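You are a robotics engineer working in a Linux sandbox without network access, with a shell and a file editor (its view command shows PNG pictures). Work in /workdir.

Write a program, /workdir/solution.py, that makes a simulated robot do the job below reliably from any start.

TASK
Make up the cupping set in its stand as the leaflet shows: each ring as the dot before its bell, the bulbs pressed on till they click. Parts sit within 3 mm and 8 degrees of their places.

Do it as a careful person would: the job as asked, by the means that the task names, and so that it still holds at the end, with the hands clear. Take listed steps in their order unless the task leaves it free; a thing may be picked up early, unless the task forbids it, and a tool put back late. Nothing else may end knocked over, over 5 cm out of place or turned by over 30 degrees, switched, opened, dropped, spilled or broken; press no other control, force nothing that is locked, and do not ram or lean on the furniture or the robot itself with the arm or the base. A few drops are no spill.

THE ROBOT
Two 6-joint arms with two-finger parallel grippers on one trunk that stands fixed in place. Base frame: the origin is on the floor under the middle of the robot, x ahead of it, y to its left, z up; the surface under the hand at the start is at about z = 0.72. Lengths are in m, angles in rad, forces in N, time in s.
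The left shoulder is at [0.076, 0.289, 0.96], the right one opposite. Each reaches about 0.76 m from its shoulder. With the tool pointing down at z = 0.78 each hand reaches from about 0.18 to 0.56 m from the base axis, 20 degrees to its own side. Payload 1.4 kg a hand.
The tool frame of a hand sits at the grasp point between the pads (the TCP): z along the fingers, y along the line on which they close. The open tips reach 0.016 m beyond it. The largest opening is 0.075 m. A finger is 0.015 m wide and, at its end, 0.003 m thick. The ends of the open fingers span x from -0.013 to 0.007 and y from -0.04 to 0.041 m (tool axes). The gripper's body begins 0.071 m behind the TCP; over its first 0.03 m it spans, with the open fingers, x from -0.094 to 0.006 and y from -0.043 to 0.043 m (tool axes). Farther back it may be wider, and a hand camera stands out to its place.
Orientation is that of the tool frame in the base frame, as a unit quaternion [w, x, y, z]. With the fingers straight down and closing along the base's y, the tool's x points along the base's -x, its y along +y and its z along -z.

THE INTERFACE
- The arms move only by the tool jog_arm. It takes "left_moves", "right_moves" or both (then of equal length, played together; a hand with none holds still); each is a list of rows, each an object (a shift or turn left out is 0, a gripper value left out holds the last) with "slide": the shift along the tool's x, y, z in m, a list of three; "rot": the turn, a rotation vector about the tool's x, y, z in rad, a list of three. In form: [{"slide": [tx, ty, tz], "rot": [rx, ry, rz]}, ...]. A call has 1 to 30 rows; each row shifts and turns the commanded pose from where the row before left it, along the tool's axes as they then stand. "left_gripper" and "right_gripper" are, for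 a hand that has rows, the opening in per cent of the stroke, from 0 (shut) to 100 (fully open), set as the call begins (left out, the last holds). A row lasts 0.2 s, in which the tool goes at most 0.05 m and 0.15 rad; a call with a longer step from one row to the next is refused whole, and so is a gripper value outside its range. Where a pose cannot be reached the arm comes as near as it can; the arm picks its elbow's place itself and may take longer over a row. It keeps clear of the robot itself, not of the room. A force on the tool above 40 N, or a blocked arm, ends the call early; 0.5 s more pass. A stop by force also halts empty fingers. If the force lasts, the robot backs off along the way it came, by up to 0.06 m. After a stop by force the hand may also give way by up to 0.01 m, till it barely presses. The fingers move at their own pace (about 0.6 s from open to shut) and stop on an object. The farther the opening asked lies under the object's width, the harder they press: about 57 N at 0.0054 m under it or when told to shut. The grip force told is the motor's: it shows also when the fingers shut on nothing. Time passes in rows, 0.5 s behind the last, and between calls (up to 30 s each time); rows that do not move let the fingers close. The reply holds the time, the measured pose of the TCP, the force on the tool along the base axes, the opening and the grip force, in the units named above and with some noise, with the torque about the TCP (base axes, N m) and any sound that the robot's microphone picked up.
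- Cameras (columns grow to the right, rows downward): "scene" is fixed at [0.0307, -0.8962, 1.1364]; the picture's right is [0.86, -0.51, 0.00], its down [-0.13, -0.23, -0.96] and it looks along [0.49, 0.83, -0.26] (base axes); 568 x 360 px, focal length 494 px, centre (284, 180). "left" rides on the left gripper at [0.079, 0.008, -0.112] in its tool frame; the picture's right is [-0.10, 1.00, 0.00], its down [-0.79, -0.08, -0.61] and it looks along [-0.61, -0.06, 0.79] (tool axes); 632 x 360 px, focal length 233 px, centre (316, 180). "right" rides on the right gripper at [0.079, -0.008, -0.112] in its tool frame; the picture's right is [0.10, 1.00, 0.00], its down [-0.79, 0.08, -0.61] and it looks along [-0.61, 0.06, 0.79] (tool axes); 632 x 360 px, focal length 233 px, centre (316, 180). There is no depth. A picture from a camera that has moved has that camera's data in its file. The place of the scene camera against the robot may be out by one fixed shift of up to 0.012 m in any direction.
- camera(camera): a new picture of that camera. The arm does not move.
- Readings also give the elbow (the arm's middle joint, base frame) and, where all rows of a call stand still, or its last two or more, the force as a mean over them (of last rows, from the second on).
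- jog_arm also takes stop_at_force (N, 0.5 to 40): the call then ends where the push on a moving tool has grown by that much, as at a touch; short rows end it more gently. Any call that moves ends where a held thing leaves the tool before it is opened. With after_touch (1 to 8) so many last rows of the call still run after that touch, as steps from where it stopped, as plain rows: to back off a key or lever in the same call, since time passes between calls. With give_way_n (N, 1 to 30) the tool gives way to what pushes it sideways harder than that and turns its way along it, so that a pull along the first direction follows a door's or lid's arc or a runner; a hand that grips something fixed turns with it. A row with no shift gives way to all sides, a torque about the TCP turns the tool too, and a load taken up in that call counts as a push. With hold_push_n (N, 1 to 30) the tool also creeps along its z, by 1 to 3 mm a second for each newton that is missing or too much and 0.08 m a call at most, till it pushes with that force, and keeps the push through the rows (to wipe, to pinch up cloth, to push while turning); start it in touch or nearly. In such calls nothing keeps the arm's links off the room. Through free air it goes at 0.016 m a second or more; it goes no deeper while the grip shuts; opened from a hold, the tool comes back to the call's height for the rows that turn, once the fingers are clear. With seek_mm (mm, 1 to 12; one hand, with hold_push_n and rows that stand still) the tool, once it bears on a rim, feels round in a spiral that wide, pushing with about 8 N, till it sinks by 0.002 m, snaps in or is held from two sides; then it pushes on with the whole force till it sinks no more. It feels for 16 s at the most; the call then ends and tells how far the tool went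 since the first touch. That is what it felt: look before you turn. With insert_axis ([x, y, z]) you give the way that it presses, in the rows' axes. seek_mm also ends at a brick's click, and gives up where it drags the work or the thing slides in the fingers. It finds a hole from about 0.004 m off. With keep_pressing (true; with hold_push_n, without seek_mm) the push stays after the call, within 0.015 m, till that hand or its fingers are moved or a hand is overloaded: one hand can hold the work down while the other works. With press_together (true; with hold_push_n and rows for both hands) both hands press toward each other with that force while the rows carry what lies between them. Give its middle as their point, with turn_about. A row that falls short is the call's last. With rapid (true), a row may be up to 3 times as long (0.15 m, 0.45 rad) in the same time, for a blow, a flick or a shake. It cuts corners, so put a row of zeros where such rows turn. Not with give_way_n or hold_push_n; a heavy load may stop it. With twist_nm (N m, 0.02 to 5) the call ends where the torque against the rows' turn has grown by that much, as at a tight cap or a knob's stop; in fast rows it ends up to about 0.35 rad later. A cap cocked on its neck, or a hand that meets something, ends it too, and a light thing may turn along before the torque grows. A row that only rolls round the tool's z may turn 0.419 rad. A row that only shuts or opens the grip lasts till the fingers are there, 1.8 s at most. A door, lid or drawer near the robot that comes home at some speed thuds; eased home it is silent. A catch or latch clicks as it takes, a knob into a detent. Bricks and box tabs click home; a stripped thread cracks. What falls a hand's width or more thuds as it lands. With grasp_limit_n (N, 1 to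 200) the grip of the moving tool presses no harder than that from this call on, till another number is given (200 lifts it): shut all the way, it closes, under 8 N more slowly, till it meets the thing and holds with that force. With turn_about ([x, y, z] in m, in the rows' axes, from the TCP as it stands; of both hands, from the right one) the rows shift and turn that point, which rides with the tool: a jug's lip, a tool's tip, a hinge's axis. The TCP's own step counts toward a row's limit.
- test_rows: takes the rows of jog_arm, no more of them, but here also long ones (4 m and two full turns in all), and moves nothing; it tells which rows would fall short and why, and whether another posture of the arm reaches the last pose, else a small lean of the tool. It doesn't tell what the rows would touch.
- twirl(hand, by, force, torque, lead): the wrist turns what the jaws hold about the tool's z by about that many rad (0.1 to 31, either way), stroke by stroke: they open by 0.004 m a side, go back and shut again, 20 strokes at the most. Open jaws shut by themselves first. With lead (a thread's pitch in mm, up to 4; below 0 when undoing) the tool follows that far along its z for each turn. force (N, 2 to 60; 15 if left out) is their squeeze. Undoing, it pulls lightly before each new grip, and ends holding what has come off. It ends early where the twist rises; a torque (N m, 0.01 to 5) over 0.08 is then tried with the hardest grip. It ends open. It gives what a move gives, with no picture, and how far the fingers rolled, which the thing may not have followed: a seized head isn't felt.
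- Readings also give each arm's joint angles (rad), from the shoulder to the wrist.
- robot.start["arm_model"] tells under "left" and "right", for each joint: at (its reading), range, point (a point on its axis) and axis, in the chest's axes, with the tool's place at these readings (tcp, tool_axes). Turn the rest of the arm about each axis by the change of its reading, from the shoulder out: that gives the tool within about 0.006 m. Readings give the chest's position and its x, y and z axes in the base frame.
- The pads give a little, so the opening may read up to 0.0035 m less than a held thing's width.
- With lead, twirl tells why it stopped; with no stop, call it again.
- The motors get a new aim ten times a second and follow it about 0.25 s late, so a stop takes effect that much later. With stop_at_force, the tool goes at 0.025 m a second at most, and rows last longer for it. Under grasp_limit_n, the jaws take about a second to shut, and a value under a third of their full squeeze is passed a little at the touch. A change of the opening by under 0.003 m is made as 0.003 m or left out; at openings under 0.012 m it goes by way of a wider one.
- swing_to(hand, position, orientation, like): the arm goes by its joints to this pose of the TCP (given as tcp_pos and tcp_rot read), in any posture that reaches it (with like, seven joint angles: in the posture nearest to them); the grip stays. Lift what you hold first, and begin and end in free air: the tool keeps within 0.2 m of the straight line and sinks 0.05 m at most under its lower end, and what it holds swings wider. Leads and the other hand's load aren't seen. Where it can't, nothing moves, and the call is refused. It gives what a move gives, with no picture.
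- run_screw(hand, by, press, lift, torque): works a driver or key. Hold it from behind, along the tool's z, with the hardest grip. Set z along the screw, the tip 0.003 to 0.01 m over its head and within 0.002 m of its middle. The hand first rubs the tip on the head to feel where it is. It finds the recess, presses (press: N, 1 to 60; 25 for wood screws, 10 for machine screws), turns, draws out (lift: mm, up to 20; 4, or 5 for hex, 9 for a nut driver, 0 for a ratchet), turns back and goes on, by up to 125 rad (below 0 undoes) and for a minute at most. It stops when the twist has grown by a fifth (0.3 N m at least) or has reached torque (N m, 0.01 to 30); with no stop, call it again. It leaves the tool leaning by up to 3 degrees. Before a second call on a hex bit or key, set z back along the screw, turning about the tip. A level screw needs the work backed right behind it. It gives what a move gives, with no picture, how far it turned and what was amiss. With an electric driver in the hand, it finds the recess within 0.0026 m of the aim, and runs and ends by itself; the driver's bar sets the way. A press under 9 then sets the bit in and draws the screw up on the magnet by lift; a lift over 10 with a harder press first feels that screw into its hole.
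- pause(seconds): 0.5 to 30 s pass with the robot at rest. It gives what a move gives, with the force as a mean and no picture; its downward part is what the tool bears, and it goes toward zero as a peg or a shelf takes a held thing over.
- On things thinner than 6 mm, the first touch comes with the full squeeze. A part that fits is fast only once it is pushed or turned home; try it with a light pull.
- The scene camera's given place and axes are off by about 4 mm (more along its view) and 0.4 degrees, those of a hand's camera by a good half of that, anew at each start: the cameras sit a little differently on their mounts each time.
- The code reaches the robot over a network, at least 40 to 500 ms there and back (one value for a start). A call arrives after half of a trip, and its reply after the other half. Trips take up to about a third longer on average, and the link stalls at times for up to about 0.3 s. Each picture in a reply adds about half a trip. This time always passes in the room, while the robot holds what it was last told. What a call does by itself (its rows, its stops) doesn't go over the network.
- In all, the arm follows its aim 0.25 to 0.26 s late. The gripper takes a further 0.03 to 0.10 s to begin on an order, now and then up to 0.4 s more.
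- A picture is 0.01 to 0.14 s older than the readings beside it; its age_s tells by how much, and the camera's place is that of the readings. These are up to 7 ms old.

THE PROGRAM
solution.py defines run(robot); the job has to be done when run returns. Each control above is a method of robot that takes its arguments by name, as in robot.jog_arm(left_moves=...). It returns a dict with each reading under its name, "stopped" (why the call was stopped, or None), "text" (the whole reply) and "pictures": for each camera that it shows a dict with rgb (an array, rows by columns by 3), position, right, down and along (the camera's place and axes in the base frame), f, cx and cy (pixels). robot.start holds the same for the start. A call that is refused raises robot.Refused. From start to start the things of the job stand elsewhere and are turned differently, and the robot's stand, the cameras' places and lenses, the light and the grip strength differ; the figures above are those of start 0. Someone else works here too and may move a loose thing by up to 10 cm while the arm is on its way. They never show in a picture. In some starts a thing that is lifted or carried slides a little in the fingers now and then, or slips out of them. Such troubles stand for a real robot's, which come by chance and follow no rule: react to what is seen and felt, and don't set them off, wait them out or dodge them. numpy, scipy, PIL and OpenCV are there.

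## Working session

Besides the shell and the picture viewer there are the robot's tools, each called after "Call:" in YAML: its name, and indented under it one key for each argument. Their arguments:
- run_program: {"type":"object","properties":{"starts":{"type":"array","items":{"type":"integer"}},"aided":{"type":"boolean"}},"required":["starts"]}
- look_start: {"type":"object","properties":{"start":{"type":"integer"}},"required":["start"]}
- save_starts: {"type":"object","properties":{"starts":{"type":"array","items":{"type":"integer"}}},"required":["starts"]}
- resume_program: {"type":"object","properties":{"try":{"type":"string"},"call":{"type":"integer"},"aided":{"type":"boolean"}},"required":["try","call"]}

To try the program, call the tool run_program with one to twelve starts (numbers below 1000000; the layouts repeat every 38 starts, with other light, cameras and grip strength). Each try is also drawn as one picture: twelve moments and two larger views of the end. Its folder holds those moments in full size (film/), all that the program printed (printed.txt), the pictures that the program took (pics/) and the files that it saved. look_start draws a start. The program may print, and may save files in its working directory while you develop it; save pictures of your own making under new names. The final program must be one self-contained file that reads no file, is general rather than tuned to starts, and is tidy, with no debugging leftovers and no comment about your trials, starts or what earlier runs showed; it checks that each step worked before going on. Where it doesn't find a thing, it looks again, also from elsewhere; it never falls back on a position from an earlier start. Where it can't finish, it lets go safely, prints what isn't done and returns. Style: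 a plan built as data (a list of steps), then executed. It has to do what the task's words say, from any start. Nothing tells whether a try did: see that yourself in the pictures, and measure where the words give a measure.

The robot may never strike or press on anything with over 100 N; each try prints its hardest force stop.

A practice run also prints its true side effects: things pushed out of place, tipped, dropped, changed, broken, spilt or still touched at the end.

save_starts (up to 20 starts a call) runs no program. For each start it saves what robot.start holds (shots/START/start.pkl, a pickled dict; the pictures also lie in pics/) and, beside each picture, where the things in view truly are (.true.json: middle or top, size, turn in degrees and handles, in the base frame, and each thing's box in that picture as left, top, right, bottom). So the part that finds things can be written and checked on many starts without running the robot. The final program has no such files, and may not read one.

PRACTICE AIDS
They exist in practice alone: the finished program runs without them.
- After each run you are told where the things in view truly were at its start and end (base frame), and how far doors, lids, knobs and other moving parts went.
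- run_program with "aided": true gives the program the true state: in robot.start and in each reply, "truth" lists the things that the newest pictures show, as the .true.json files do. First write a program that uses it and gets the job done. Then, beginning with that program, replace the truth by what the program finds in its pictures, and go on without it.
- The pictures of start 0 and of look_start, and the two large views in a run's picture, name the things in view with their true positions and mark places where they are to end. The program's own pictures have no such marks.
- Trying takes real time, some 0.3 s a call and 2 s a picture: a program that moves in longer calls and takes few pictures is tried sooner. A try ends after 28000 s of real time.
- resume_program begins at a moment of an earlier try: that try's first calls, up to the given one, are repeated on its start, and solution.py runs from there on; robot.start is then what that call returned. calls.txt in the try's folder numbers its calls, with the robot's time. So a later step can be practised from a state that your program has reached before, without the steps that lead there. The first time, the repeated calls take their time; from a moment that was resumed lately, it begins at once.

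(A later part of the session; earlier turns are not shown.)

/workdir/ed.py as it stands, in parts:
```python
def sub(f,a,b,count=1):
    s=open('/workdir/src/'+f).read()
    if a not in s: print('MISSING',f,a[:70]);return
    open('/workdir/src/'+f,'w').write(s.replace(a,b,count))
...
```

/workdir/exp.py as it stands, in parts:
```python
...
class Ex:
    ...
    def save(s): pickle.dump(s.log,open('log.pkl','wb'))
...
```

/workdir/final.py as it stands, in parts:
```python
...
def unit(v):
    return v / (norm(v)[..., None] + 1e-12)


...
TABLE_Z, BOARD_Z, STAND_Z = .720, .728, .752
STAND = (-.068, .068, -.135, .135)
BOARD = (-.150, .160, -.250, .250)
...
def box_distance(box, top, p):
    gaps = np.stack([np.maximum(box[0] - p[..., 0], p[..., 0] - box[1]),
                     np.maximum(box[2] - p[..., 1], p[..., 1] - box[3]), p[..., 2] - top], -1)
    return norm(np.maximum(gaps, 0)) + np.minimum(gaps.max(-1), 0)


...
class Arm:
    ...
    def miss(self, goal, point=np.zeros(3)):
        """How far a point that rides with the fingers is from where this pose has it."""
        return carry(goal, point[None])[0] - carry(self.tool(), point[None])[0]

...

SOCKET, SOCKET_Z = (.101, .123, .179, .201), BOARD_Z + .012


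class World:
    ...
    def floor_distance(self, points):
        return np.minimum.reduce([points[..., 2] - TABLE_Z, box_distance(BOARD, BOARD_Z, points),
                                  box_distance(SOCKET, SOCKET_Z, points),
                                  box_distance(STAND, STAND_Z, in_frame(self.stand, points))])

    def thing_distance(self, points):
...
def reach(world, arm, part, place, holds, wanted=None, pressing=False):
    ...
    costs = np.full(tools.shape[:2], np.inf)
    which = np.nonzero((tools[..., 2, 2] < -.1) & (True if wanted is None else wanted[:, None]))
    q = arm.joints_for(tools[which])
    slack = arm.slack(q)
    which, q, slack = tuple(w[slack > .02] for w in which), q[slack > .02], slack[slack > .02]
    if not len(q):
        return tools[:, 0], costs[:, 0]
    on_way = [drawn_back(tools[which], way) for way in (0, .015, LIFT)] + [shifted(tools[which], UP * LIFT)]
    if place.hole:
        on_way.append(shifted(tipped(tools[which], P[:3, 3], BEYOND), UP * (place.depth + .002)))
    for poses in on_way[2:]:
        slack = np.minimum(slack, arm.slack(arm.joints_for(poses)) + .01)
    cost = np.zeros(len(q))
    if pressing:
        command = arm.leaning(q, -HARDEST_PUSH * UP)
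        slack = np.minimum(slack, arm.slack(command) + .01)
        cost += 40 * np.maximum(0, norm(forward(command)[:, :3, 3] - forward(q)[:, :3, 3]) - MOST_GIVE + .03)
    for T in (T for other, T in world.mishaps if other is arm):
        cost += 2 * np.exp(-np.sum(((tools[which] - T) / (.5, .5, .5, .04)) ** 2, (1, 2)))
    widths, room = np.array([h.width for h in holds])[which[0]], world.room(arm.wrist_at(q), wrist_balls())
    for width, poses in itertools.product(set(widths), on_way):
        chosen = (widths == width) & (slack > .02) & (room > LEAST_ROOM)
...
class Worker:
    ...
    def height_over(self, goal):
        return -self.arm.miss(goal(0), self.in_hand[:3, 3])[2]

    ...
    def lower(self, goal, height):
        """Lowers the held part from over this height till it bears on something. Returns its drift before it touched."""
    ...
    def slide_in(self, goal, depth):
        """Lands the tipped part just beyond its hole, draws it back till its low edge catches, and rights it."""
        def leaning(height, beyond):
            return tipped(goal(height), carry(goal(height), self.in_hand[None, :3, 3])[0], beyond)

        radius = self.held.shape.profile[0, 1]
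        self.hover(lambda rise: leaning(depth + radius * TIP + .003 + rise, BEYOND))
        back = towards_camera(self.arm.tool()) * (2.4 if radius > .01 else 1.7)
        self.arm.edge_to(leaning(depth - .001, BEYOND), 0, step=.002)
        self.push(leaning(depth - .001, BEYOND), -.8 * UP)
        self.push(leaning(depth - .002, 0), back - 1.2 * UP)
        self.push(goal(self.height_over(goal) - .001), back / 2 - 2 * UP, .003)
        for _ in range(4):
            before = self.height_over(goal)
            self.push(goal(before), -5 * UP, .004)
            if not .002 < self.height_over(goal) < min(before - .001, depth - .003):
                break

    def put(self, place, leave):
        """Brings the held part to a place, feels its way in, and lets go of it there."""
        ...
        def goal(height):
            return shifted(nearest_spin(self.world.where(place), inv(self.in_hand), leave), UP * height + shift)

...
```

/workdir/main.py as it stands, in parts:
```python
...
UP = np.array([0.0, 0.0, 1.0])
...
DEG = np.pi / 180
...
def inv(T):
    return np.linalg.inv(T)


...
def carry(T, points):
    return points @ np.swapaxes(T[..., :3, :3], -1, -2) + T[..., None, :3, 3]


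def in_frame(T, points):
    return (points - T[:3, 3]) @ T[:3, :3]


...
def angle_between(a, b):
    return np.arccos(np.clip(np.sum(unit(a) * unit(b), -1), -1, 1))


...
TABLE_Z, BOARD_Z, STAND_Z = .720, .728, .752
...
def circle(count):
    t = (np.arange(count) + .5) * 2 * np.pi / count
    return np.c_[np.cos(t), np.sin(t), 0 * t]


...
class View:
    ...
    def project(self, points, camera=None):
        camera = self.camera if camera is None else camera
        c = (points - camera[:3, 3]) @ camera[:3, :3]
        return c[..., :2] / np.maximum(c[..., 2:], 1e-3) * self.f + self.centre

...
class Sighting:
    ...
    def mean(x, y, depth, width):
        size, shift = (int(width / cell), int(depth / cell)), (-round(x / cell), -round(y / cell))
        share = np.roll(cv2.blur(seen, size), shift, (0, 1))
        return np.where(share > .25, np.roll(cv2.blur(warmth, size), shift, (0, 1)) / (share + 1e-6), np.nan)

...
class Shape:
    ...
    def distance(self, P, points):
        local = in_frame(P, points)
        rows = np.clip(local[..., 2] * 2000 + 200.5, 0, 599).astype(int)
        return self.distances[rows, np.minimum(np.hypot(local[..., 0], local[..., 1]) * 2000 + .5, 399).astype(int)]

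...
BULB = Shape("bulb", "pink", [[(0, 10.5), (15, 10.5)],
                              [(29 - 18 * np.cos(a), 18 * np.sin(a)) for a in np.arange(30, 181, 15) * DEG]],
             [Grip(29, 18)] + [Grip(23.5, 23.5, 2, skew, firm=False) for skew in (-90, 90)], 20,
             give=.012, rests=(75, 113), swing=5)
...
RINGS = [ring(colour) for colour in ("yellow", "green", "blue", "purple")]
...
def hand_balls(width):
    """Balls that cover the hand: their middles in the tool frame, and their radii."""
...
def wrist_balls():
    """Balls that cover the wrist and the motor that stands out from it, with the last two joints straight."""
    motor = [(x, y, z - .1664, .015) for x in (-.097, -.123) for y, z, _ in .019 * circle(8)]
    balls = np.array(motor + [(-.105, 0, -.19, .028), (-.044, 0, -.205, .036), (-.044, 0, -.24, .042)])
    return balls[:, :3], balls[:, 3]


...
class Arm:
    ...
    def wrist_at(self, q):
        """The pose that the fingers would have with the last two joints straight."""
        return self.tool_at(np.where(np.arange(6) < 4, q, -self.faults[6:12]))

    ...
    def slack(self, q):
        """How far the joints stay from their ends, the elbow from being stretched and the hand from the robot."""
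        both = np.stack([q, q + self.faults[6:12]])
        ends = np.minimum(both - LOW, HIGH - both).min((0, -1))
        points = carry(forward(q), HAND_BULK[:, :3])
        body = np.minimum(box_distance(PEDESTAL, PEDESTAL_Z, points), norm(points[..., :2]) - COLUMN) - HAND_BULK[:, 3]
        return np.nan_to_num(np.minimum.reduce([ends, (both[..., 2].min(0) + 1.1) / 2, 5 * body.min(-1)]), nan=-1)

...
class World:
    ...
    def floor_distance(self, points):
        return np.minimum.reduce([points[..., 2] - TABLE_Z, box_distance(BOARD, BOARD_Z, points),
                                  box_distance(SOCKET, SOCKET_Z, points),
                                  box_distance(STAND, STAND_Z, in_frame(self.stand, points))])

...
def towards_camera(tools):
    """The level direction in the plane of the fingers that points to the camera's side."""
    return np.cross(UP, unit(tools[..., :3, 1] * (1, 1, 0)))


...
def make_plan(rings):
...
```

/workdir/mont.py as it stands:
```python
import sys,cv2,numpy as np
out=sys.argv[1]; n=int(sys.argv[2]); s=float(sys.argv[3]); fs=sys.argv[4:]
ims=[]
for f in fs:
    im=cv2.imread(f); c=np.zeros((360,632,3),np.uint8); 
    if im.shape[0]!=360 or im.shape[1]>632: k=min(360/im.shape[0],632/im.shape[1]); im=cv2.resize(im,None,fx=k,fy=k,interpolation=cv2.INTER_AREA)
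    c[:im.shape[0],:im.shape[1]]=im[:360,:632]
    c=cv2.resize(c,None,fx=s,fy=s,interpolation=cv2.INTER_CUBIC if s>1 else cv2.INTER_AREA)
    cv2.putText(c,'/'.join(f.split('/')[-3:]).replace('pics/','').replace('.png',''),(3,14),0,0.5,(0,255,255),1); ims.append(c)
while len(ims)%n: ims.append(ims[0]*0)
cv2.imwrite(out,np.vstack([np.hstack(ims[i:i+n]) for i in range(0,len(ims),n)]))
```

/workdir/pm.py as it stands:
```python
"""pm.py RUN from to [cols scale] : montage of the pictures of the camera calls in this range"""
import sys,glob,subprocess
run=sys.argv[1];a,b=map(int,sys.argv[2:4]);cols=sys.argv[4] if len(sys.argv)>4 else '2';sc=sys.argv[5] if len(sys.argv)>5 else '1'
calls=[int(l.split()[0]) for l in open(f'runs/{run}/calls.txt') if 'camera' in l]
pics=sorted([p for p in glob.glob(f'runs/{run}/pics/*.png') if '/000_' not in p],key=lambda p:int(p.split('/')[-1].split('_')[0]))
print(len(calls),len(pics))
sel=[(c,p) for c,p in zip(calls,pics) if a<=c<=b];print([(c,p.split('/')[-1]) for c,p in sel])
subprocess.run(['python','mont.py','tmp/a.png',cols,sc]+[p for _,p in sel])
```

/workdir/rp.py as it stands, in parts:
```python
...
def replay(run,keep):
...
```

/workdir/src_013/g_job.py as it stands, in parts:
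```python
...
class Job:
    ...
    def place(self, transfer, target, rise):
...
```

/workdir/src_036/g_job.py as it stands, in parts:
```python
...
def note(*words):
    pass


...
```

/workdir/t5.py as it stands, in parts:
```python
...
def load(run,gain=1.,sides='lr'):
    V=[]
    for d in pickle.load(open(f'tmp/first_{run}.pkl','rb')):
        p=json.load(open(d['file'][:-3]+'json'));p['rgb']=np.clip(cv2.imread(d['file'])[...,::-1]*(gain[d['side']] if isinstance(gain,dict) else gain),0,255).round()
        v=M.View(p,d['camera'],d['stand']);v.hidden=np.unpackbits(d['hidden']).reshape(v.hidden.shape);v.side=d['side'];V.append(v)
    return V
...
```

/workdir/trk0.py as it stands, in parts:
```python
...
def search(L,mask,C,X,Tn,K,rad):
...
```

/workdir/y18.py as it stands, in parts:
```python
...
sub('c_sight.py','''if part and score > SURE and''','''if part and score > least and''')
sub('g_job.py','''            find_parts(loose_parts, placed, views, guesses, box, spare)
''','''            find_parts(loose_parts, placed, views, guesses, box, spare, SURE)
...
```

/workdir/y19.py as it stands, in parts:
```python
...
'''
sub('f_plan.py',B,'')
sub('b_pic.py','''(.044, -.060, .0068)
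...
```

```bash
cd /workdir && cat > y24.py <<'EOF'
# where the stand truly slides, by kind of step (aided runs)
import glob,re,sys,numpy as np,collections
np.set_printoptions(precision=2,suppress=True)
by=collections.defaultdict(list);ends=[]
for f in sorted(sum((glob.glob(f'runs/{r}_*/out.txt') for r in sys.argv[1:]),[])):
    at=np.zeros(2);cur=None;steps=[]
    for l in open(f):
        if '=====' in l:
            cur=[' '.join(l.split()[3:5]).replace(' left','').replace(' right',''),at.copy(),at.copy(),0];steps.append(cur)
        elif cur and '  press' in l: cur[0]='press'
        elif cur and ' bears' in l: cur[3]+=1
        elif 'STAND truly' in l:
            at=np.array([float(x) for x in re.search(r'\[(.*?)\]',l).group(1).split()])
            if cur: cur[2]=at.copy()
    for n,a,b,k in steps: by['ring' if 'ring' in n else n].append(np.r_[b-a,k])
    ends.append(at)
for n,d in by.items():
    d=np.array(d);print('%-14s n %3d mean'%(n,len(d)),d.mean(0),'rms',np.sqrt((d[:,:2]**2).sum(1).mean()).round(2),'max',abs(d[:,:2]).max())
print(np.array(ends).T)
EOF
python y24.py 028 030 032 035
```

```text
oil bottle     n  35 mean [-0.71 -0.26  1.11] rms 1.24 max 3.0
mushroom       n  45 mean [-0.51  0.13  1.07] rms 1.2 max 5.0
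large bell     n  34 mean [-0.06  0.    1.09] rms 0.24 max 1.0
tiny bell      n  53 mean [-0.02 -0.02  0.96] rms 0.19 max 1.0
small bell     n  49 mean [-0.04  0.04  0.98] rms 0.29 max 1.0
medium bell    n  42 mean [ 0.   -0.07  0.95] rms 0.27 max 1.0
ring           n 142 mean [0.   0.01 1.33] rms 0.08 max 1.0
bulb           n 163 mean [0.   0.01 1.29] rms 0.14 max 1.0
press          n 132 mean [-0.01  0.02  0.  ] rms 0.19 max 1.0
[[-2. -5. -2. -1. -1. -3. -2. -2. -2. -1.  0. -1. -1. -1. -3. -3. -3. -2.
  -1. -1. -1. -2. -1. -1. -1. -1. -1. -1. -2. -1. -3. -1. -1.]
 [ 0.  4.  0.  0.  0.  0.  1.  0.  0.  0.  0.  0.  0.  0. -1. -1.  0. -1.
   0. -1.  0.  0.  0.  0.  0.  0. -1.  0. -1.  0. -1.  0.  1.]]
```

```bash
cd /workdir && python pm.py 036_start130 622 652 2 1 && cp tmp/a.png tmp/r1.png; python pm.py 036_start132 150 275 6 .35 | cut -c1-1500
```

```text
282 282
[(622, '673_left.png'), (625, '676_left.png'), (628, '679_left.png'), (630, '681_left.png'), (633, '684_left.png'), (636, '687_left.png'), (650, '702_left.png'), (652, '704_left.png')]
254 254
[(150, '178_right.png'), (152, '180_right.png'), (156, '184_right.png'), (160, '189_left.png'), (163, '192_left.png'), (166, '195_left.png'), (169, '199_left.png'), (171, '201_left.png'), (173, '203_left.png'), (176, '206_left.png'), (180, '210_left.png'), (182, '213_left.png'), (184, '215_left.png'), (186, '217_left.png'), (190, '221_left.png'), (195, '226_left.png'), (197, '229_left.png'), (199, '231_left.png'), (201, '233_left.png'), (205, '237_left.png'), (210, '242_left.png'), (212, '245_left.png'), (214, '247_left.png'), (216, '249_left.png'), (220, '253_left.png'), (226, '259_left.png'), (228, '262_left.png'), (230, '264_left.png'), (232, '266_left.png'), (236, '270_left.png'), (240, '274_left.png'), (242, '276_left.png'),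 (244, '279_left.png'), (246, '281_left.png'), (251, '286_left.png'), (253, '288_left.png'), (256, '291_left.png'), (262, '298_left.png'), (264, '300_left.png'), (268, '304_left.png'), (273, '309_left.png'), (275, '311_left.png')]
```

View /workdir/tmp/r1.png

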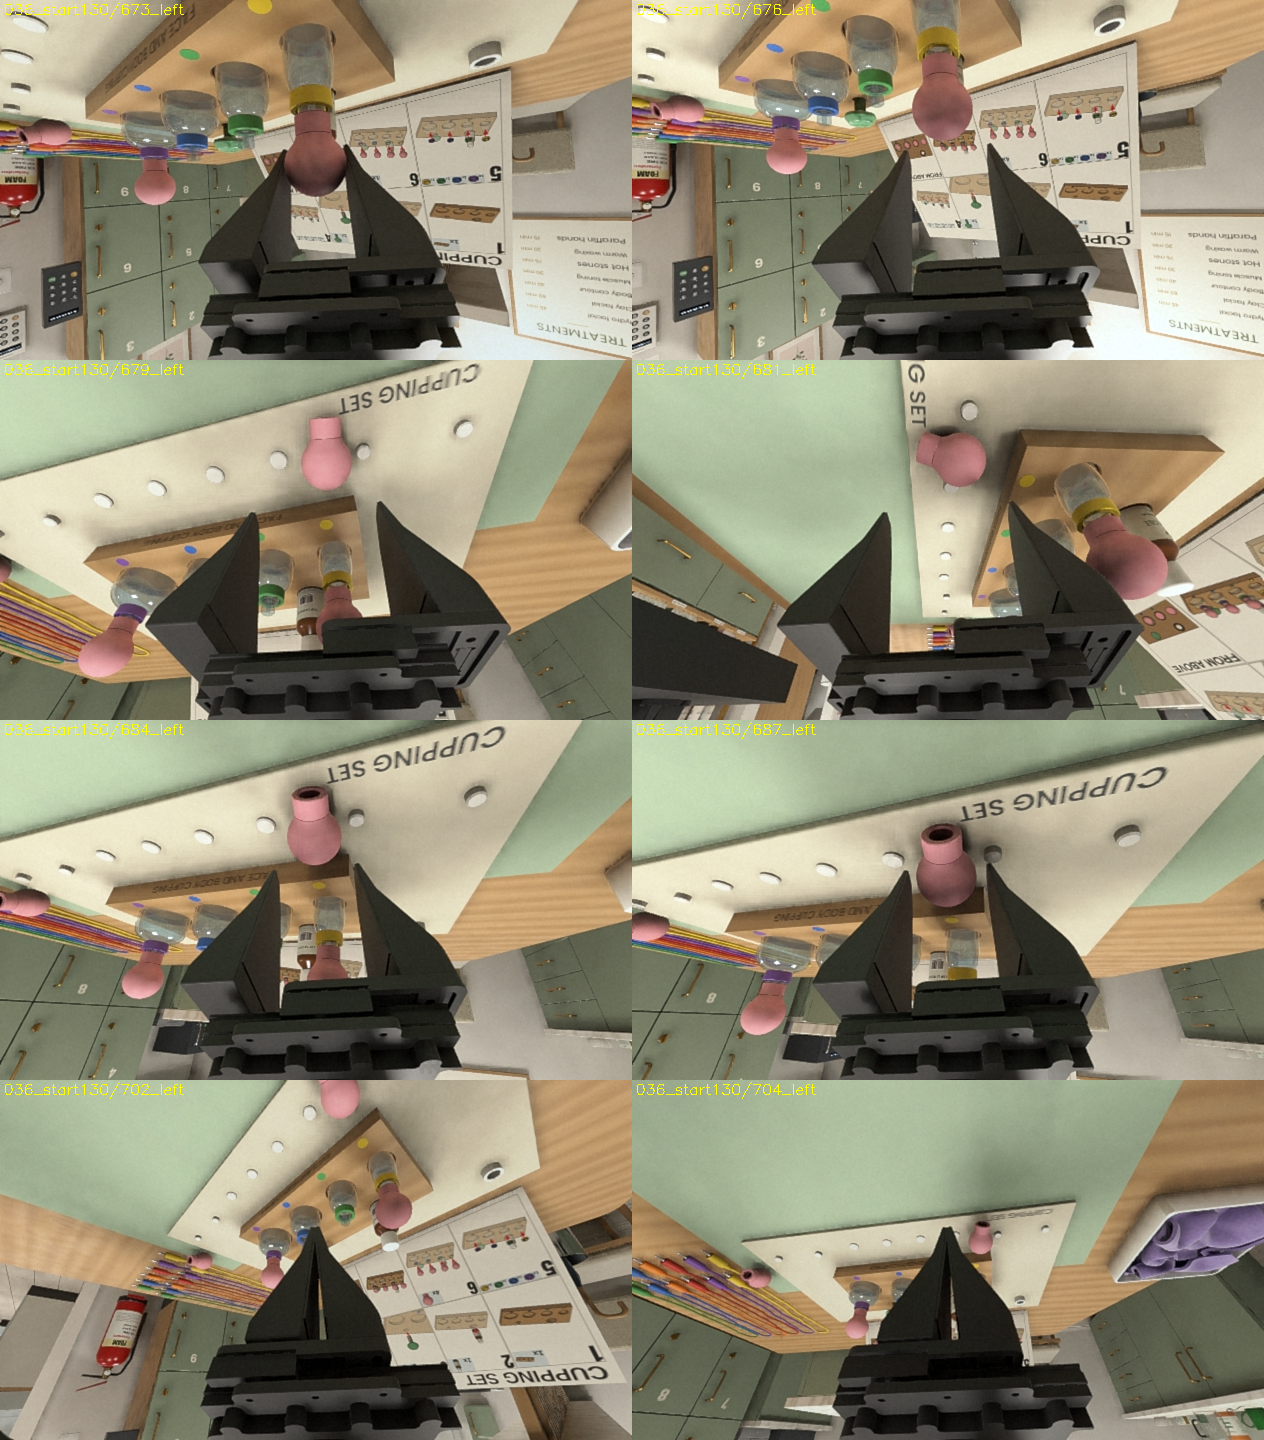

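```bash
cd /workdir && cp tmp/a.png tmp/r2.png && cat > y25.py <<'EOF'
from rp import *
from main import *
W,V=replay('036_start130',lambda c:c<=45 or 570<=c<=590 or 624<=c<=637)
plan=make_plan(RINGS)
for v in V[-2:]:
    arm=W.arms[0];T=v.tool
    st=[s for s in plan if s.stage==5][0];P=v.stand@st.place.pose
    print(v.call,'tcp',T[:3,3]*1000,'lean',angle_between(T[:3,2],-UP)/DEG,'q',v.q/DEG,'w',v.width*1000,'stand',v.stand[:3,3]*1000)
    print(' placed bulb centre in tool',in_frame(T,carry(P,UP[None]*.029)[0])*1000,'in wrist',in_frame(arm.wrist_at(v.q),carry(P,UP[None]*.029)[0])*1000)
    for name,TT,(pts,r) in (('hand',T,hand_balls(v.width)),('wrist',arm.wrist_at(v.q),wrist_balls())):
        X=carry(TT,pts)
        for what,d in (('floor',W.world.floor_distance(X)),('bulb',BULB.distance(P,X))):
            k=np.argmin(d-r);print('  ',name,what,'%.1f'%((d-r)[k]*1000),pts[k]*1000)
    print('  slack',arm.slack(v.q))
EOF
python y25.py; sed -n 630,650p runs/036_start130/calls.txt | tr '\n' ';'
```

```text
633 tcp [-112.9  121.3  786.2] lean 25.920382484622046 q [-36.1  43.5   1.2 -69.5   4.3  25.6] w 45.0 stand [-0.9 -0.8  0. ]
 placed bulb centre in tool [-98.1  -0.1   4.1] in wrist [-93.2  38.7   1.3]
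   hand floor 35.3 [-4.8 22.5 15.5]
   hand bulb 40.6 [-81.  -29.5 -52. ]
   wrist floor 195.6 [ -97.     7.3 -148.8]
   wrist bulb 118.4 [ -97.     7.3 -148.8]
  slack 0.560519014594933
636 tcp [-112.1  119.4  755.1] lean 25.25391162963417 q [-36.2  48.    0.9 -73.1   4.   25.7] w 42.0 stand [-0.9 -0.8  0. ]
 placed bulb centre in tool [-110.1   -1.1  -25.9] in wrist [-104.3   40.2  -28.9]
   hand floor 8.5 [ 5.8 23.6 15.5]
   hand bulb 22.8 [-81. -28. -52.]
   wrist floor 164.1 [ -97.     7.3 -148.8]
   wrist bulb 91.4 [ -97.     7.3 -148.8]
  slack 0.5577022014945867
630 1236.8 s camera;631 1242.7 s jog_arm;632 1244.2 s jog_arm;633 1244.6 s camera;634 1246.2 s jog_arm;635 1247.5 s jog_arm;636 1247.8 s camera;637 1249.4 s jog_arm;638 1250.5 s jog_arm;639 1251.5 s jog_arm;640 1252.6 s jog_arm;641 1253.7 s jog_arm;642 1254.8 s jog_arm;643 1255.9 s jog_arm;644 1257.0 s jog_arm;645 1258.1 s jog_arm;646 1259.2 s jog_arm;647 1260.8 s jog_arm;648 1262.9 s jog_arm;649 1267.0 s jog_arm;650 1267.4 s camera;
```

```bash
cd /workdir; cat z2.py; python z2.py 036_start132 163 256 8
```

```text
"""z2.py RUN from to : zoomed crops at the fingers"""
import sys,glob
from PIL import Image, ImageDraw
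run=sys.argv[1];a,b=map(int,sys.argv[2:4]); cols=int(sys.argv[4]) if len(sys.argv)>4 else 6
calls=[int(l.split()[0]) for l in open(f'runs/{run}/calls.txt') if 'camera' in l]
pics=sorted([p for p in glob.glob(f'runs/{run}/pics/*.png') if '/000_' not in p],key=lambda p:int(p.split('/')[-1].split('_')[0]))
sel=[(c,p) for c,p in zip(calls,pics) if a<=c<=b]
W=Image.new('RGB',(220*cols,320*((len(sel)+cols-1)//cols)))
for k,(c,p) in enumerate(sel):
    t=Image.open(p).convert('RGB').crop((262,45,372,205)).resize((220,320),Image.LANCZOS)
    ImageDraw.Draw(t).text((4,4),str(c),fill=(255,0,0)); W.paste(t,(220*(k%cols),320*(k//cols)))
W.save('tmp/a.png'); print(len(sel))
33
```

View /workdir/tmp/a.png

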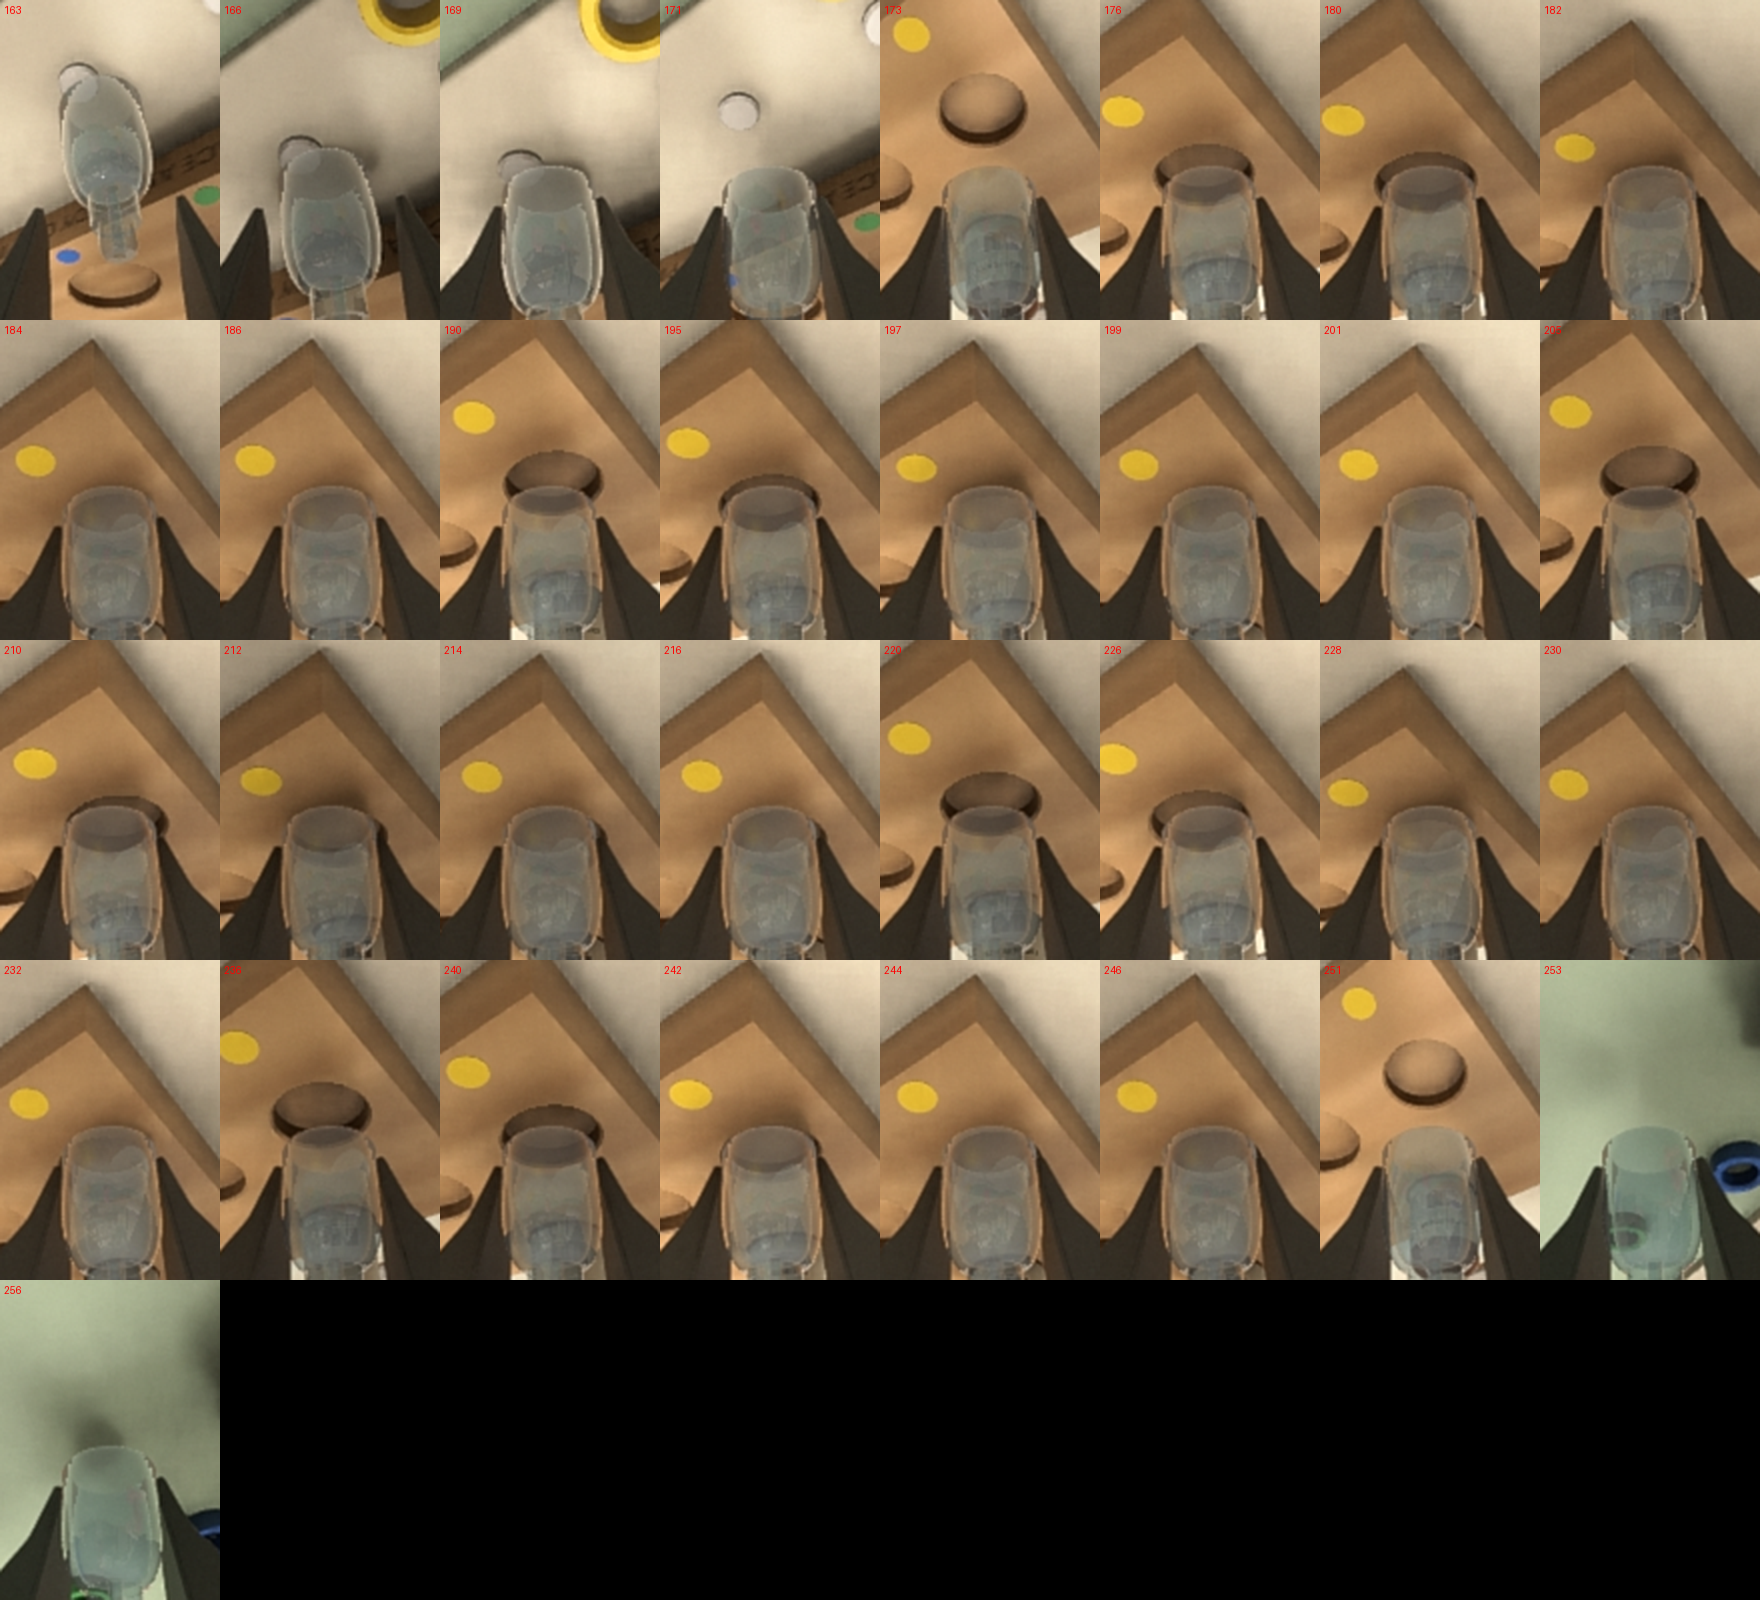

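```bash
cd /workdir; python z2.py 036_start141 80 215 12 && python -c "
from PIL import Image
i=Image.open('tmp/a.png');i.resize((i.width*6//10,i.height*6//10),Image.LANCZOS).save('tmp/a.png')"
```

```text
44
```

View /workdir/tmp/a.png

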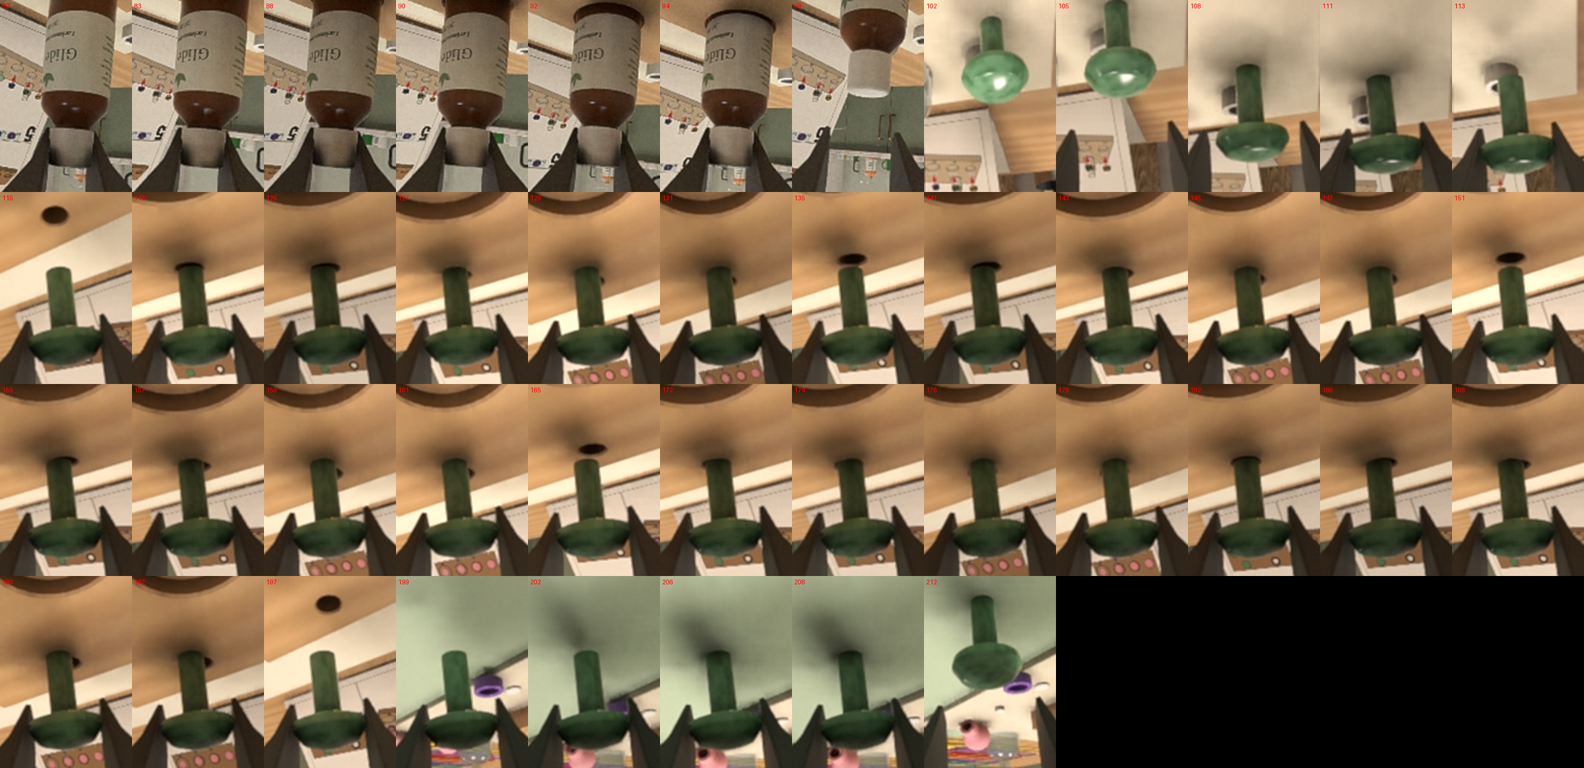

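```bash
cd /workdir; cat > y26.py <<'EOF'
# hole tries: where the foot is (towards camera, across, height) when landed / drawn / bearing
import glob,re,sys,pickle
from main import *
np.set_printoptions(precision=1,suppress=True,linewidth=170)
vec=lambda l:np.array([float(x) for x in re.search(r'\[(.*?)\]',l).group(1).split()])
ok=[]
for d in sorted(sum((glob.glob(f'runs/{r}_*') for r in sys.argv[1:]),[])):
    try: calls,views,notes,S=pickle.load(open(d+'/log.pkl','rb'))
    except Exception: continue
    V={v['n']:v for v in views};cur=None
    for l in open(d+'/out.txt'):
        if '=====' in l: name=l.split()[3];k=0
        elif ' landed ' in l:
            v=V[int(l.split()[0])];w=towards_camera(v['C']@inv(v['hand_eye']));A=-np.array([w,np.cross(UP,w),UP]);cur=[A@vec(l)]
        elif ' drawn ' in l: cur.append(A@vec(l))
        elif ' bears ' in l and cur:
            cur.append(A@vec(l));k+=1
            if cur[-1][2]>3.5 or k>1: print(d[5:],name,k,*cur,'FAIL' if cur[-1][2]>3.5 else '')
            else: ok.append((name,np.ravel(cur)))
            cur=None
for n in set(n for n,_ in ok):
    a=np.array([x for m,x in ok if m==n]);print(n,len(a),a.mean(0),a.std(0),'landed range',a[:,0].min().round(1),a[:,0].max().round(1))
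EOF
python y26.py 025 026 028 030 032 035
```

```text
025_start13 mushroom 1 [-5.4 -0.8  1.5] [-3.1  1.2  1.3] [-1.9 -1.3 13.3] FAIL
025_start13 mushroom 2 [-5.7 -0.2  1.6] [-3.1  1.7  1.3] [-1.5 -1.3 13.3] FAIL
025_start13 mushroom 3 [-5.3 -2.6  1.6] [-1.6 -0.4  1.3] [ 1.  -3.1 14.9] FAIL
025_start13 mushroom 4 [-5.  -0.4  1.5] [-3.1  1.3  1.3] [ 0.6 -2.4 15. ] FAIL
025_start13 mushroom 5 [-3.2 -0.8  0.5] [-4.1 -3.2 -1.3] [-4.8 -0.9 11.1] FAIL
025_start31 mushroom 1 [-4.9 -1.3 -1.8] [ 2.5 -0.5 -1. ] [ 2.9 -1.4 13.3] FAIL
025_start31 mushroom 2 [-2.7 -0.1 -0.1] [ 2.9 -0.5 -1.1] [ 3.   0.1 12.5] FAIL
025_start31 mushroom 3 [-6.8  1.3 -1.5] [-0.9  1.8 -1. ] [ 1.6  0.9 13.3] FAIL
025_start31 mushroom 4 [-4.9  0.6 -1.9] [ 4.7  0.4 -2.2] [ 6.5 -1.  13. ] FAIL
025_start31 mushroom 5 [-5.8 -0.4 -3.2] [-0.5 -0.7 -3. ] [-0.  -2.   0.7] 
026_start1 mushroom 1 [-3.8 -0.5 -0.4] [-2.6 -1.9 -2.6] [ 3.5 -1.7 13.9] FAIL
026_start1 mushroom 2 [-6.2 -0.1 -1.9] [-3.4 -1.5 -6. ] [-1.9 -1.1  0.2] 
026_start7 oil 1 [-2.7 -1.4  0.1] [-0.4 -0.7 -3.1] [ 0.7 -0.8 12.4] FAIL
026_start7 oil 2 [-4.9  0.5 -3.1] [-0.8  0.2 -8.2] [-0.3 -0.5 -0.9] 
028_start44 mushroom 1 [-2.9 -2.6 -0.4] [-1.4 -2.5 -0.2] [ 5.1 -1.6 13.9] FAIL
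028_start44 mushroom 2 [-3.7 -1.1 -0.8] [-3.   0.4 -1.2] [-1.3  1.1 13.4] FAIL
028_start44 mushroom 3 [-1.8 -0.4 -1. ] [-2.2 -0.3 -1.5] [ 2.3 -0.1 13.9] FAIL
028_start44 mushroom 4 [-5.2 -1.  -0.6] [-4.8 -0.8 -0.6] [-0.8  0.  13.5] FAIL
028_start44 mushroom 5 [-4.   0.6 -1.8] [-0.2  1.9 -3.9] [0.3 1.7 1.5] 
028_start52 oil 1 [-1.6 -0.8 -2.1] [-1.2  0.3 -2.7] [ 4.9 -0.7 14.4] FAIL
028_start52 oil 2 [-0.9  0.8 -4.1] [ -1.1   0.9 -11.5] [ 1.2  0.5 -0.7] 
030_start73 oil 1 [-3.7 -1.6 -1. ] [ 0.1  0.2 -2.7] [-0.3 -0.4 11.5] FAIL
030_start73 oil 2 [-5.8 -0.3 -3.2] [-1.   0.2 -8.2] [ 0.1 -0.1 -1.5] 
030_start83 oil 1 [-3.8  0.2  0.2] [-0.9  0.1 -3.2] [ 0.1 -0.9 12. ] FAIL
030_start83 oil 2 [-1.1 -0.4 -6.2] [-1.2 -0.1 -8.1] [ 0.3 -0.9 -1. ] 
030_start83 tiny 1 [-4.1 -0.1 -1.8] [ 0.1 -0.1 -5.3] [-1.5 -0.8  8.5] FAIL
030_start83 tiny 2 [-3.7 -0.2 -1.9] [ 0.1 -0.2 -4.8] [-1.3 -1.1  8.4] FAIL
030_start83 tiny 3 [-3.9 -0.2 -1. ] [ 0.5 -1.8 -3.3] [-1.  -2.5  8.3] FAIL
030_start83 tiny 4 [-4.  -0.1 -0.9] [ 0.6  1.6 -1.9] [-1.   1.   8.7] FAIL
030_start83 tiny 5 [-3.7  0.3 -1. ] [ 1.9  1.  -3.1] [0.4 0.2 9. ] FAIL
030_start89 oil 1 [-0.7  0.5 -2.3] [2.5 1.3 0. ] [ 8.8  0.9 14.3] FAIL
030_start89 oil 2 [-1.1  1.5 -5.1] [-2.7  0.4 -6.9] [-1.8  0.2 -2.4] 
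030_start89 mushroom 1 [-3.8 -0.1 -1. ] [-1.1  1.8 -1.2] [-1.6 -0.2 13.4] FAIL
030_start89 mushroom 2 [-4.8  0.5 -1.4] [-0.8  1.1 -3.8] [ 0.7 -0.1  0.8] 
032_start103 mushroom 1 [-2.2  2.   0.9] [-0.7  1.6  0.8] [ 7.   1.2 15.1] FAIL
032_start103 mushroom 2 [-2.3  0.  -3. ] [-2.7 -0.2 -6.8] [-1.1 -0.1 -0.9] 
032_start114 mushroom 1 [-2.8 -1.3  3.1] [-0.1  0.  -6. ] [ 4.2 -0.3  4.2] FAIL
032_start114 mushroom 2 [-5.1 -1.4 -0.7] [ 1.5 -0.1 -7. ] [ 2.1 -0.1 -1.4] 
032_start116 mushroom 1 [-1.2 -2.2  0.1] [-1.8 -0.7 -0.8] [ 4.  -0.8 14.4] FAIL
032_start116 mushroom 2 [-5.2  0.1 -1.1] [-1.7 -0.1 -5.9] [-0.4  0.5 -1.5] 
032_start117 large 1 [-1.8  1.4 -0.4] [13.2  0.3 -1.3] [13.9  0.2  5.3] FAIL
032_start117 large 2 [-1.5 -0.2  1.3] [ 9.1 -1.2 -1.1] [12.2 -2.   5.4] FAIL
032_start117 large 3 [-2.3  2.1 -0.3] [14.8  1.3 -1.4] [14.4  1.3  5.7] FAIL
032_start117 large 4 [-3.  -1.6 -0.4] [ 4.8 -1.4 -0.6] [10.4 -1.3  5.5] FAIL
032_start117 large 5 [-2.1 -0.7  0.2] [ 0.7  0.  -5.1] [ 1.2  0.1 -1.3] 
032_start44 oil 1 [-1.8 -0.1 -0.2] [-0.4  0.3 -0.8] [ 6.   1.3 14.7] FAIL
032_start44 oil 2 [-2.   0.3 -2.6] [-1.9  0.2 -4.8] [-1.3  0.  -1.1] 
032_start80 oil 1 [-2.4 -0.8 -1.1] [-0.6 -0.6 -3. ] [ 1.2 -0.4 12.1] FAIL
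032_start80 oil 2 [-4.4 -0.7 -4.8] [ 0.1  0.3 -8.8] [ 0.3 -0.7 -1.5] 
medium 49 [-2.5  0.4 -1.2 -0.1  0.1 -4.4  0.5  0.  -0.2] [1.  0.9 1.6 1.1 0.4 1.1 1.1 0.3 1. ] landed range -5.7 -0.6
small 49 [-2.7  0.  -1.2 -0.5  0.  -4.4  0.   0.1 -0.1] [1.  0.7 1.5 1.6 0.5 1.3 1.6 0.3 1.1] landed range -4.9 -0.3
tiny 48 [-3.5 -0.2 -0.3  0.2 -0.3 -4.2  0.7 -0.3  0.2] [1.  0.6 1.  0.7 0.4 1.2 0.7 0.4 1.4] landed range -5.8 -1.5
oil 41 [-2.7 -0.  -1.8  0.7 -0.2 -5.6  1.6 -0.3 -0.1] [1.8 0.9 1.7 1.8 0.8 2.2 1.6 0.8 0.8] landed range -7.7 0.6
large 48 [-3.2  0.1 -0.3  0.5  0.2 -4.3  1.1  0.2 -0.6] [1.1 0.7 1.3 0.6 0.5 0.7 0.6 0.4 0.7] landed range -5.3 -1.0
mushroom 42 [-2.9  0.1 -0.9 -1.   0.1 -3.7 -0.2  0.1 -0.1] [1.6 0.7 1.2 1.6 0.7 1.4 1.8 0.6 1.3] landed range -8.0 -0.6
```

```bash
cd /workdir && cat > y27.py <<'EOF'
from rp import *
from main import *
W,V=replay('036_start130',lambda c:c<=45 or 624<=c<=637)
tiles=[]
for v,c in ((V[-1],(-.108,.145)),(V[-1],(-.108,.215)),(V[-2],(-.108,.145)),(V[-1],(-.114,.081))):
    p=v.project(np.array([[*c,BOARD_Z]]))[0];x0,y0=(p-20).astype(int)
    im=cv2.resize(np.clip(v.rgb[y0:y0+40,x0:x0+40,::-1],0,255).astype(np.uint8),None,fx=8,fy=8,interpolation=cv2.INTER_CUBIC)
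    for h,col in ((0,(255,0,0)),(.005,(0,0,255))):
        for q in v.project(np.r_[c,BOARD_Z+h]+.005*circle(16)): cv2.circle(im,tuple(((q-(x0,y0))*8).astype(int).tolist()),2,col,-1)
    tiles.append(im)
cv2.imwrite('tmp/a.png',np.hstack(tiles))
EOF
python y27.py; grep -n -A8 "^def box_distance" src/*.py; grep -n -B1 -A8 "^def ground\|^def level_around" src/*.py | cut -d- -f3- | cut -c1-150
```

```text
src/b_pic.py:26:def box_distance(box, top, p):
src/b_pic.py-27-    gaps = np.stack([np.maximum(box[0] - p[..., 0], p[..., 0] - box[1]),
src/b_pic.py-28-                     np.maximum(box[2] - p[..., 1], p[..., 1] - box[3]), p[..., 2] - top], -1)
src/b_pic.py-29-    return norm(np.maximum(gaps, 0)) + np.minimum(gaps.max(-1), 0)
src/b_pic.py-30-
src/b_pic.py-31-
src/b_pic.py-32-def circle(count):
src/b_pic.py-33-    t = (np.arange(count) + .5) * 2 * np.pi / count
src/b_pic.py-34-    return np.c_[np.cos(t), np.sin(t), 0 * t]

src/b_pic.py:22:def ground(p, stand):
    return np.where(inside(STAND, in_frame(stand, p)), STAND_Z, np.where(inside(BOARD, p), BOARD_Z, TABLE_Z))


def box_distance(box, top, p):
    gaps = np.stack([np.maximum(box[0] - p[..., 0], p[..., 0] - box[1]),
                     np.maximum(box[2] - p[..., 1], p[..., 1] - box[3]), p[..., 2] - top], -1)
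    return norm(np.maximum(gaps, 0)) + np.minimum(gaps.max(-1), 0)



src/c_sight.py:221:def level_around(spots, radius, stand):
    """Whether the ground is flat within this radius: no edge, peg or hole."""
    around = spots[..., None, :] + radius * circle(12)
    heights = ground(around, stand)
    return (np.ptp(heights, axis=-1) == 0) & np.all((heights < STAND_Z) & ~inside(PEGS, around), -1)


def fit_resting(shape, start, sights, doubt=.01):
    """The pose of a part on the ground and how well it matches. It rests as usual unless the views say otherwise."""
```

View /workdir/tmp/a.png

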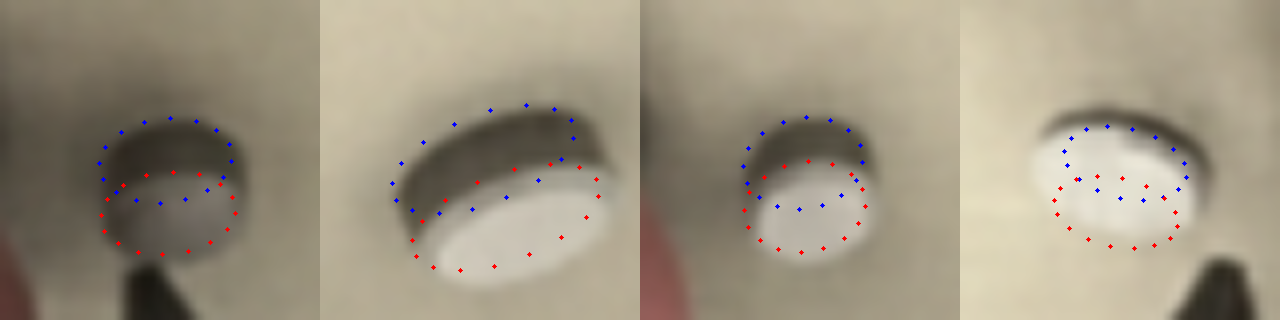

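```bash
cd /workdir && grep -n "SOCKET\|^PEGS\|PEGS =" src/*.py y7.py | cut -c1-170; cat > /tmp/e.py <<'EOF'
from ed import *
sub('f_plan.py','''SOCKET, SOCKET_Z = (.101, .123, .179, .201), BOARD_Z + .012
''','''# The board, and on it the mushroom's socket and the bulbs' pegs: boxes and their tops.
FIXTURES = [(BOARD, BOARD_Z), ((.101, .123, .179, .201), BOARD_Z + .012)]
FIXTURES += [((-.112, -.104, y - .004, y + .004), BOARD_Z + .005) for y in (-.215, -.145, .145, .215)]
''')
sub('f_plan.py','''        return np.minimum.reduce([points[..., 2] - TABLE_Z, box_distance(BOARD, BOARD_Z, points),
                                  box_distance(SOCKET, SOCKET_Z, points),
                                  box_distance(STAND, STAND_Z, in_frame(self.stand, points))])
''','''        gaps = [points[..., 2] - TABLE_Z, box_distance(STAND, STAND_Z, in_frame(self.stand, points))]
        return np.minimum.reduce(gaps + [box_distance(*fixture, points) for fixture in FIXTURES])
''')
sub('g_job.py','''        """Lands the tipped part just beyond its hole, draws it back till its low edge catches, and rights it."""
''','''        """Lands the tipped part just beyond its hole, draws it back till its low edge catches, and rights it.

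        Returns how far it has slid past its aim."""
''')
sub('g_job.py','''            if not .002 < self.height_over(goal) < min(before - .001, depth - .003):
                break
''','''            if not .002 < self.height_over(goal) < min(before - .001, depth - .003):
                break
        return unit(back) * np.clip(-self.arm.miss(goal(0), self.in_hand[:3, 3]) @ unit(back), -.002, .006)
''')
sub('g_job.py','''            if place.hole:
                self.slide_in(goal, place.depth)
            else:
                drifts.append(self.lower(goal, stuck))
                note("  drift", drifts[-1] * 1000)
''','''            drifts.append(self.slide_in(goal, place.depth) if place.hole else self.lower(goal, stuck))
            note("  drift", drifts[-1] * 1000)
''')
EOF
PYTHONPATH=. python /tmp/e.py && python build.py && python lint.py; awk 'length>124{print FNR": "$0}' final.py; (python p1.py $(seq 0 18) > tmp/p2a.txt 2>&1 & python p1.py $(seq 19 37) > tmp/p2b.txt 2>&1; wait)
```

```text
src/b_pic.py:8:PEGS = (-.123, -.101, -.225, .225)  # a row of low pegs on the board
src/f_plan.py:3:SOCKET, SOCKET_Z = (.101, .123, .179, .201), BOARD_Z + .012
src/f_plan.py:23:                                  box_distance(SOCKET, SOCKET_Z, points),
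y7.py:18:        if box_distance(STAND,STAND_Z,pts).min()>0 and w.thing_distance(pts).min()>0 and box_distance(SOCKET,SOCKET_Z,pts).min()>0: break
unused def run
444: MUSHROOM = Shape("mushroom", "jade", [[(0, 6.5), (34, 6.5)], [(33, 10), (36, 17), (39, 18.8), (44, 16.6), (48, 11), (50, 4)]],
445:                  [Grip(39, 18.8), Grip(15, 6.5, 2, firm=False)] + [Grip(39, 17.7, 2, skew, firm=False) for skew in (-20, 20)],
1144:             explanations.append(((seen.fitting - change @ np.linalg.solve(spread, change) / 2 - penalty) * seen.good(), seen))
1795:             return norm(part.middle() - planned.middle()) < .006 and angle_between(part.pose[:3, 2], planned.pose[:3, 2]) < .25
Still running in the background as job /tmp/bash_jobs.1000/57bafb5d8415 (pid 6694).
```

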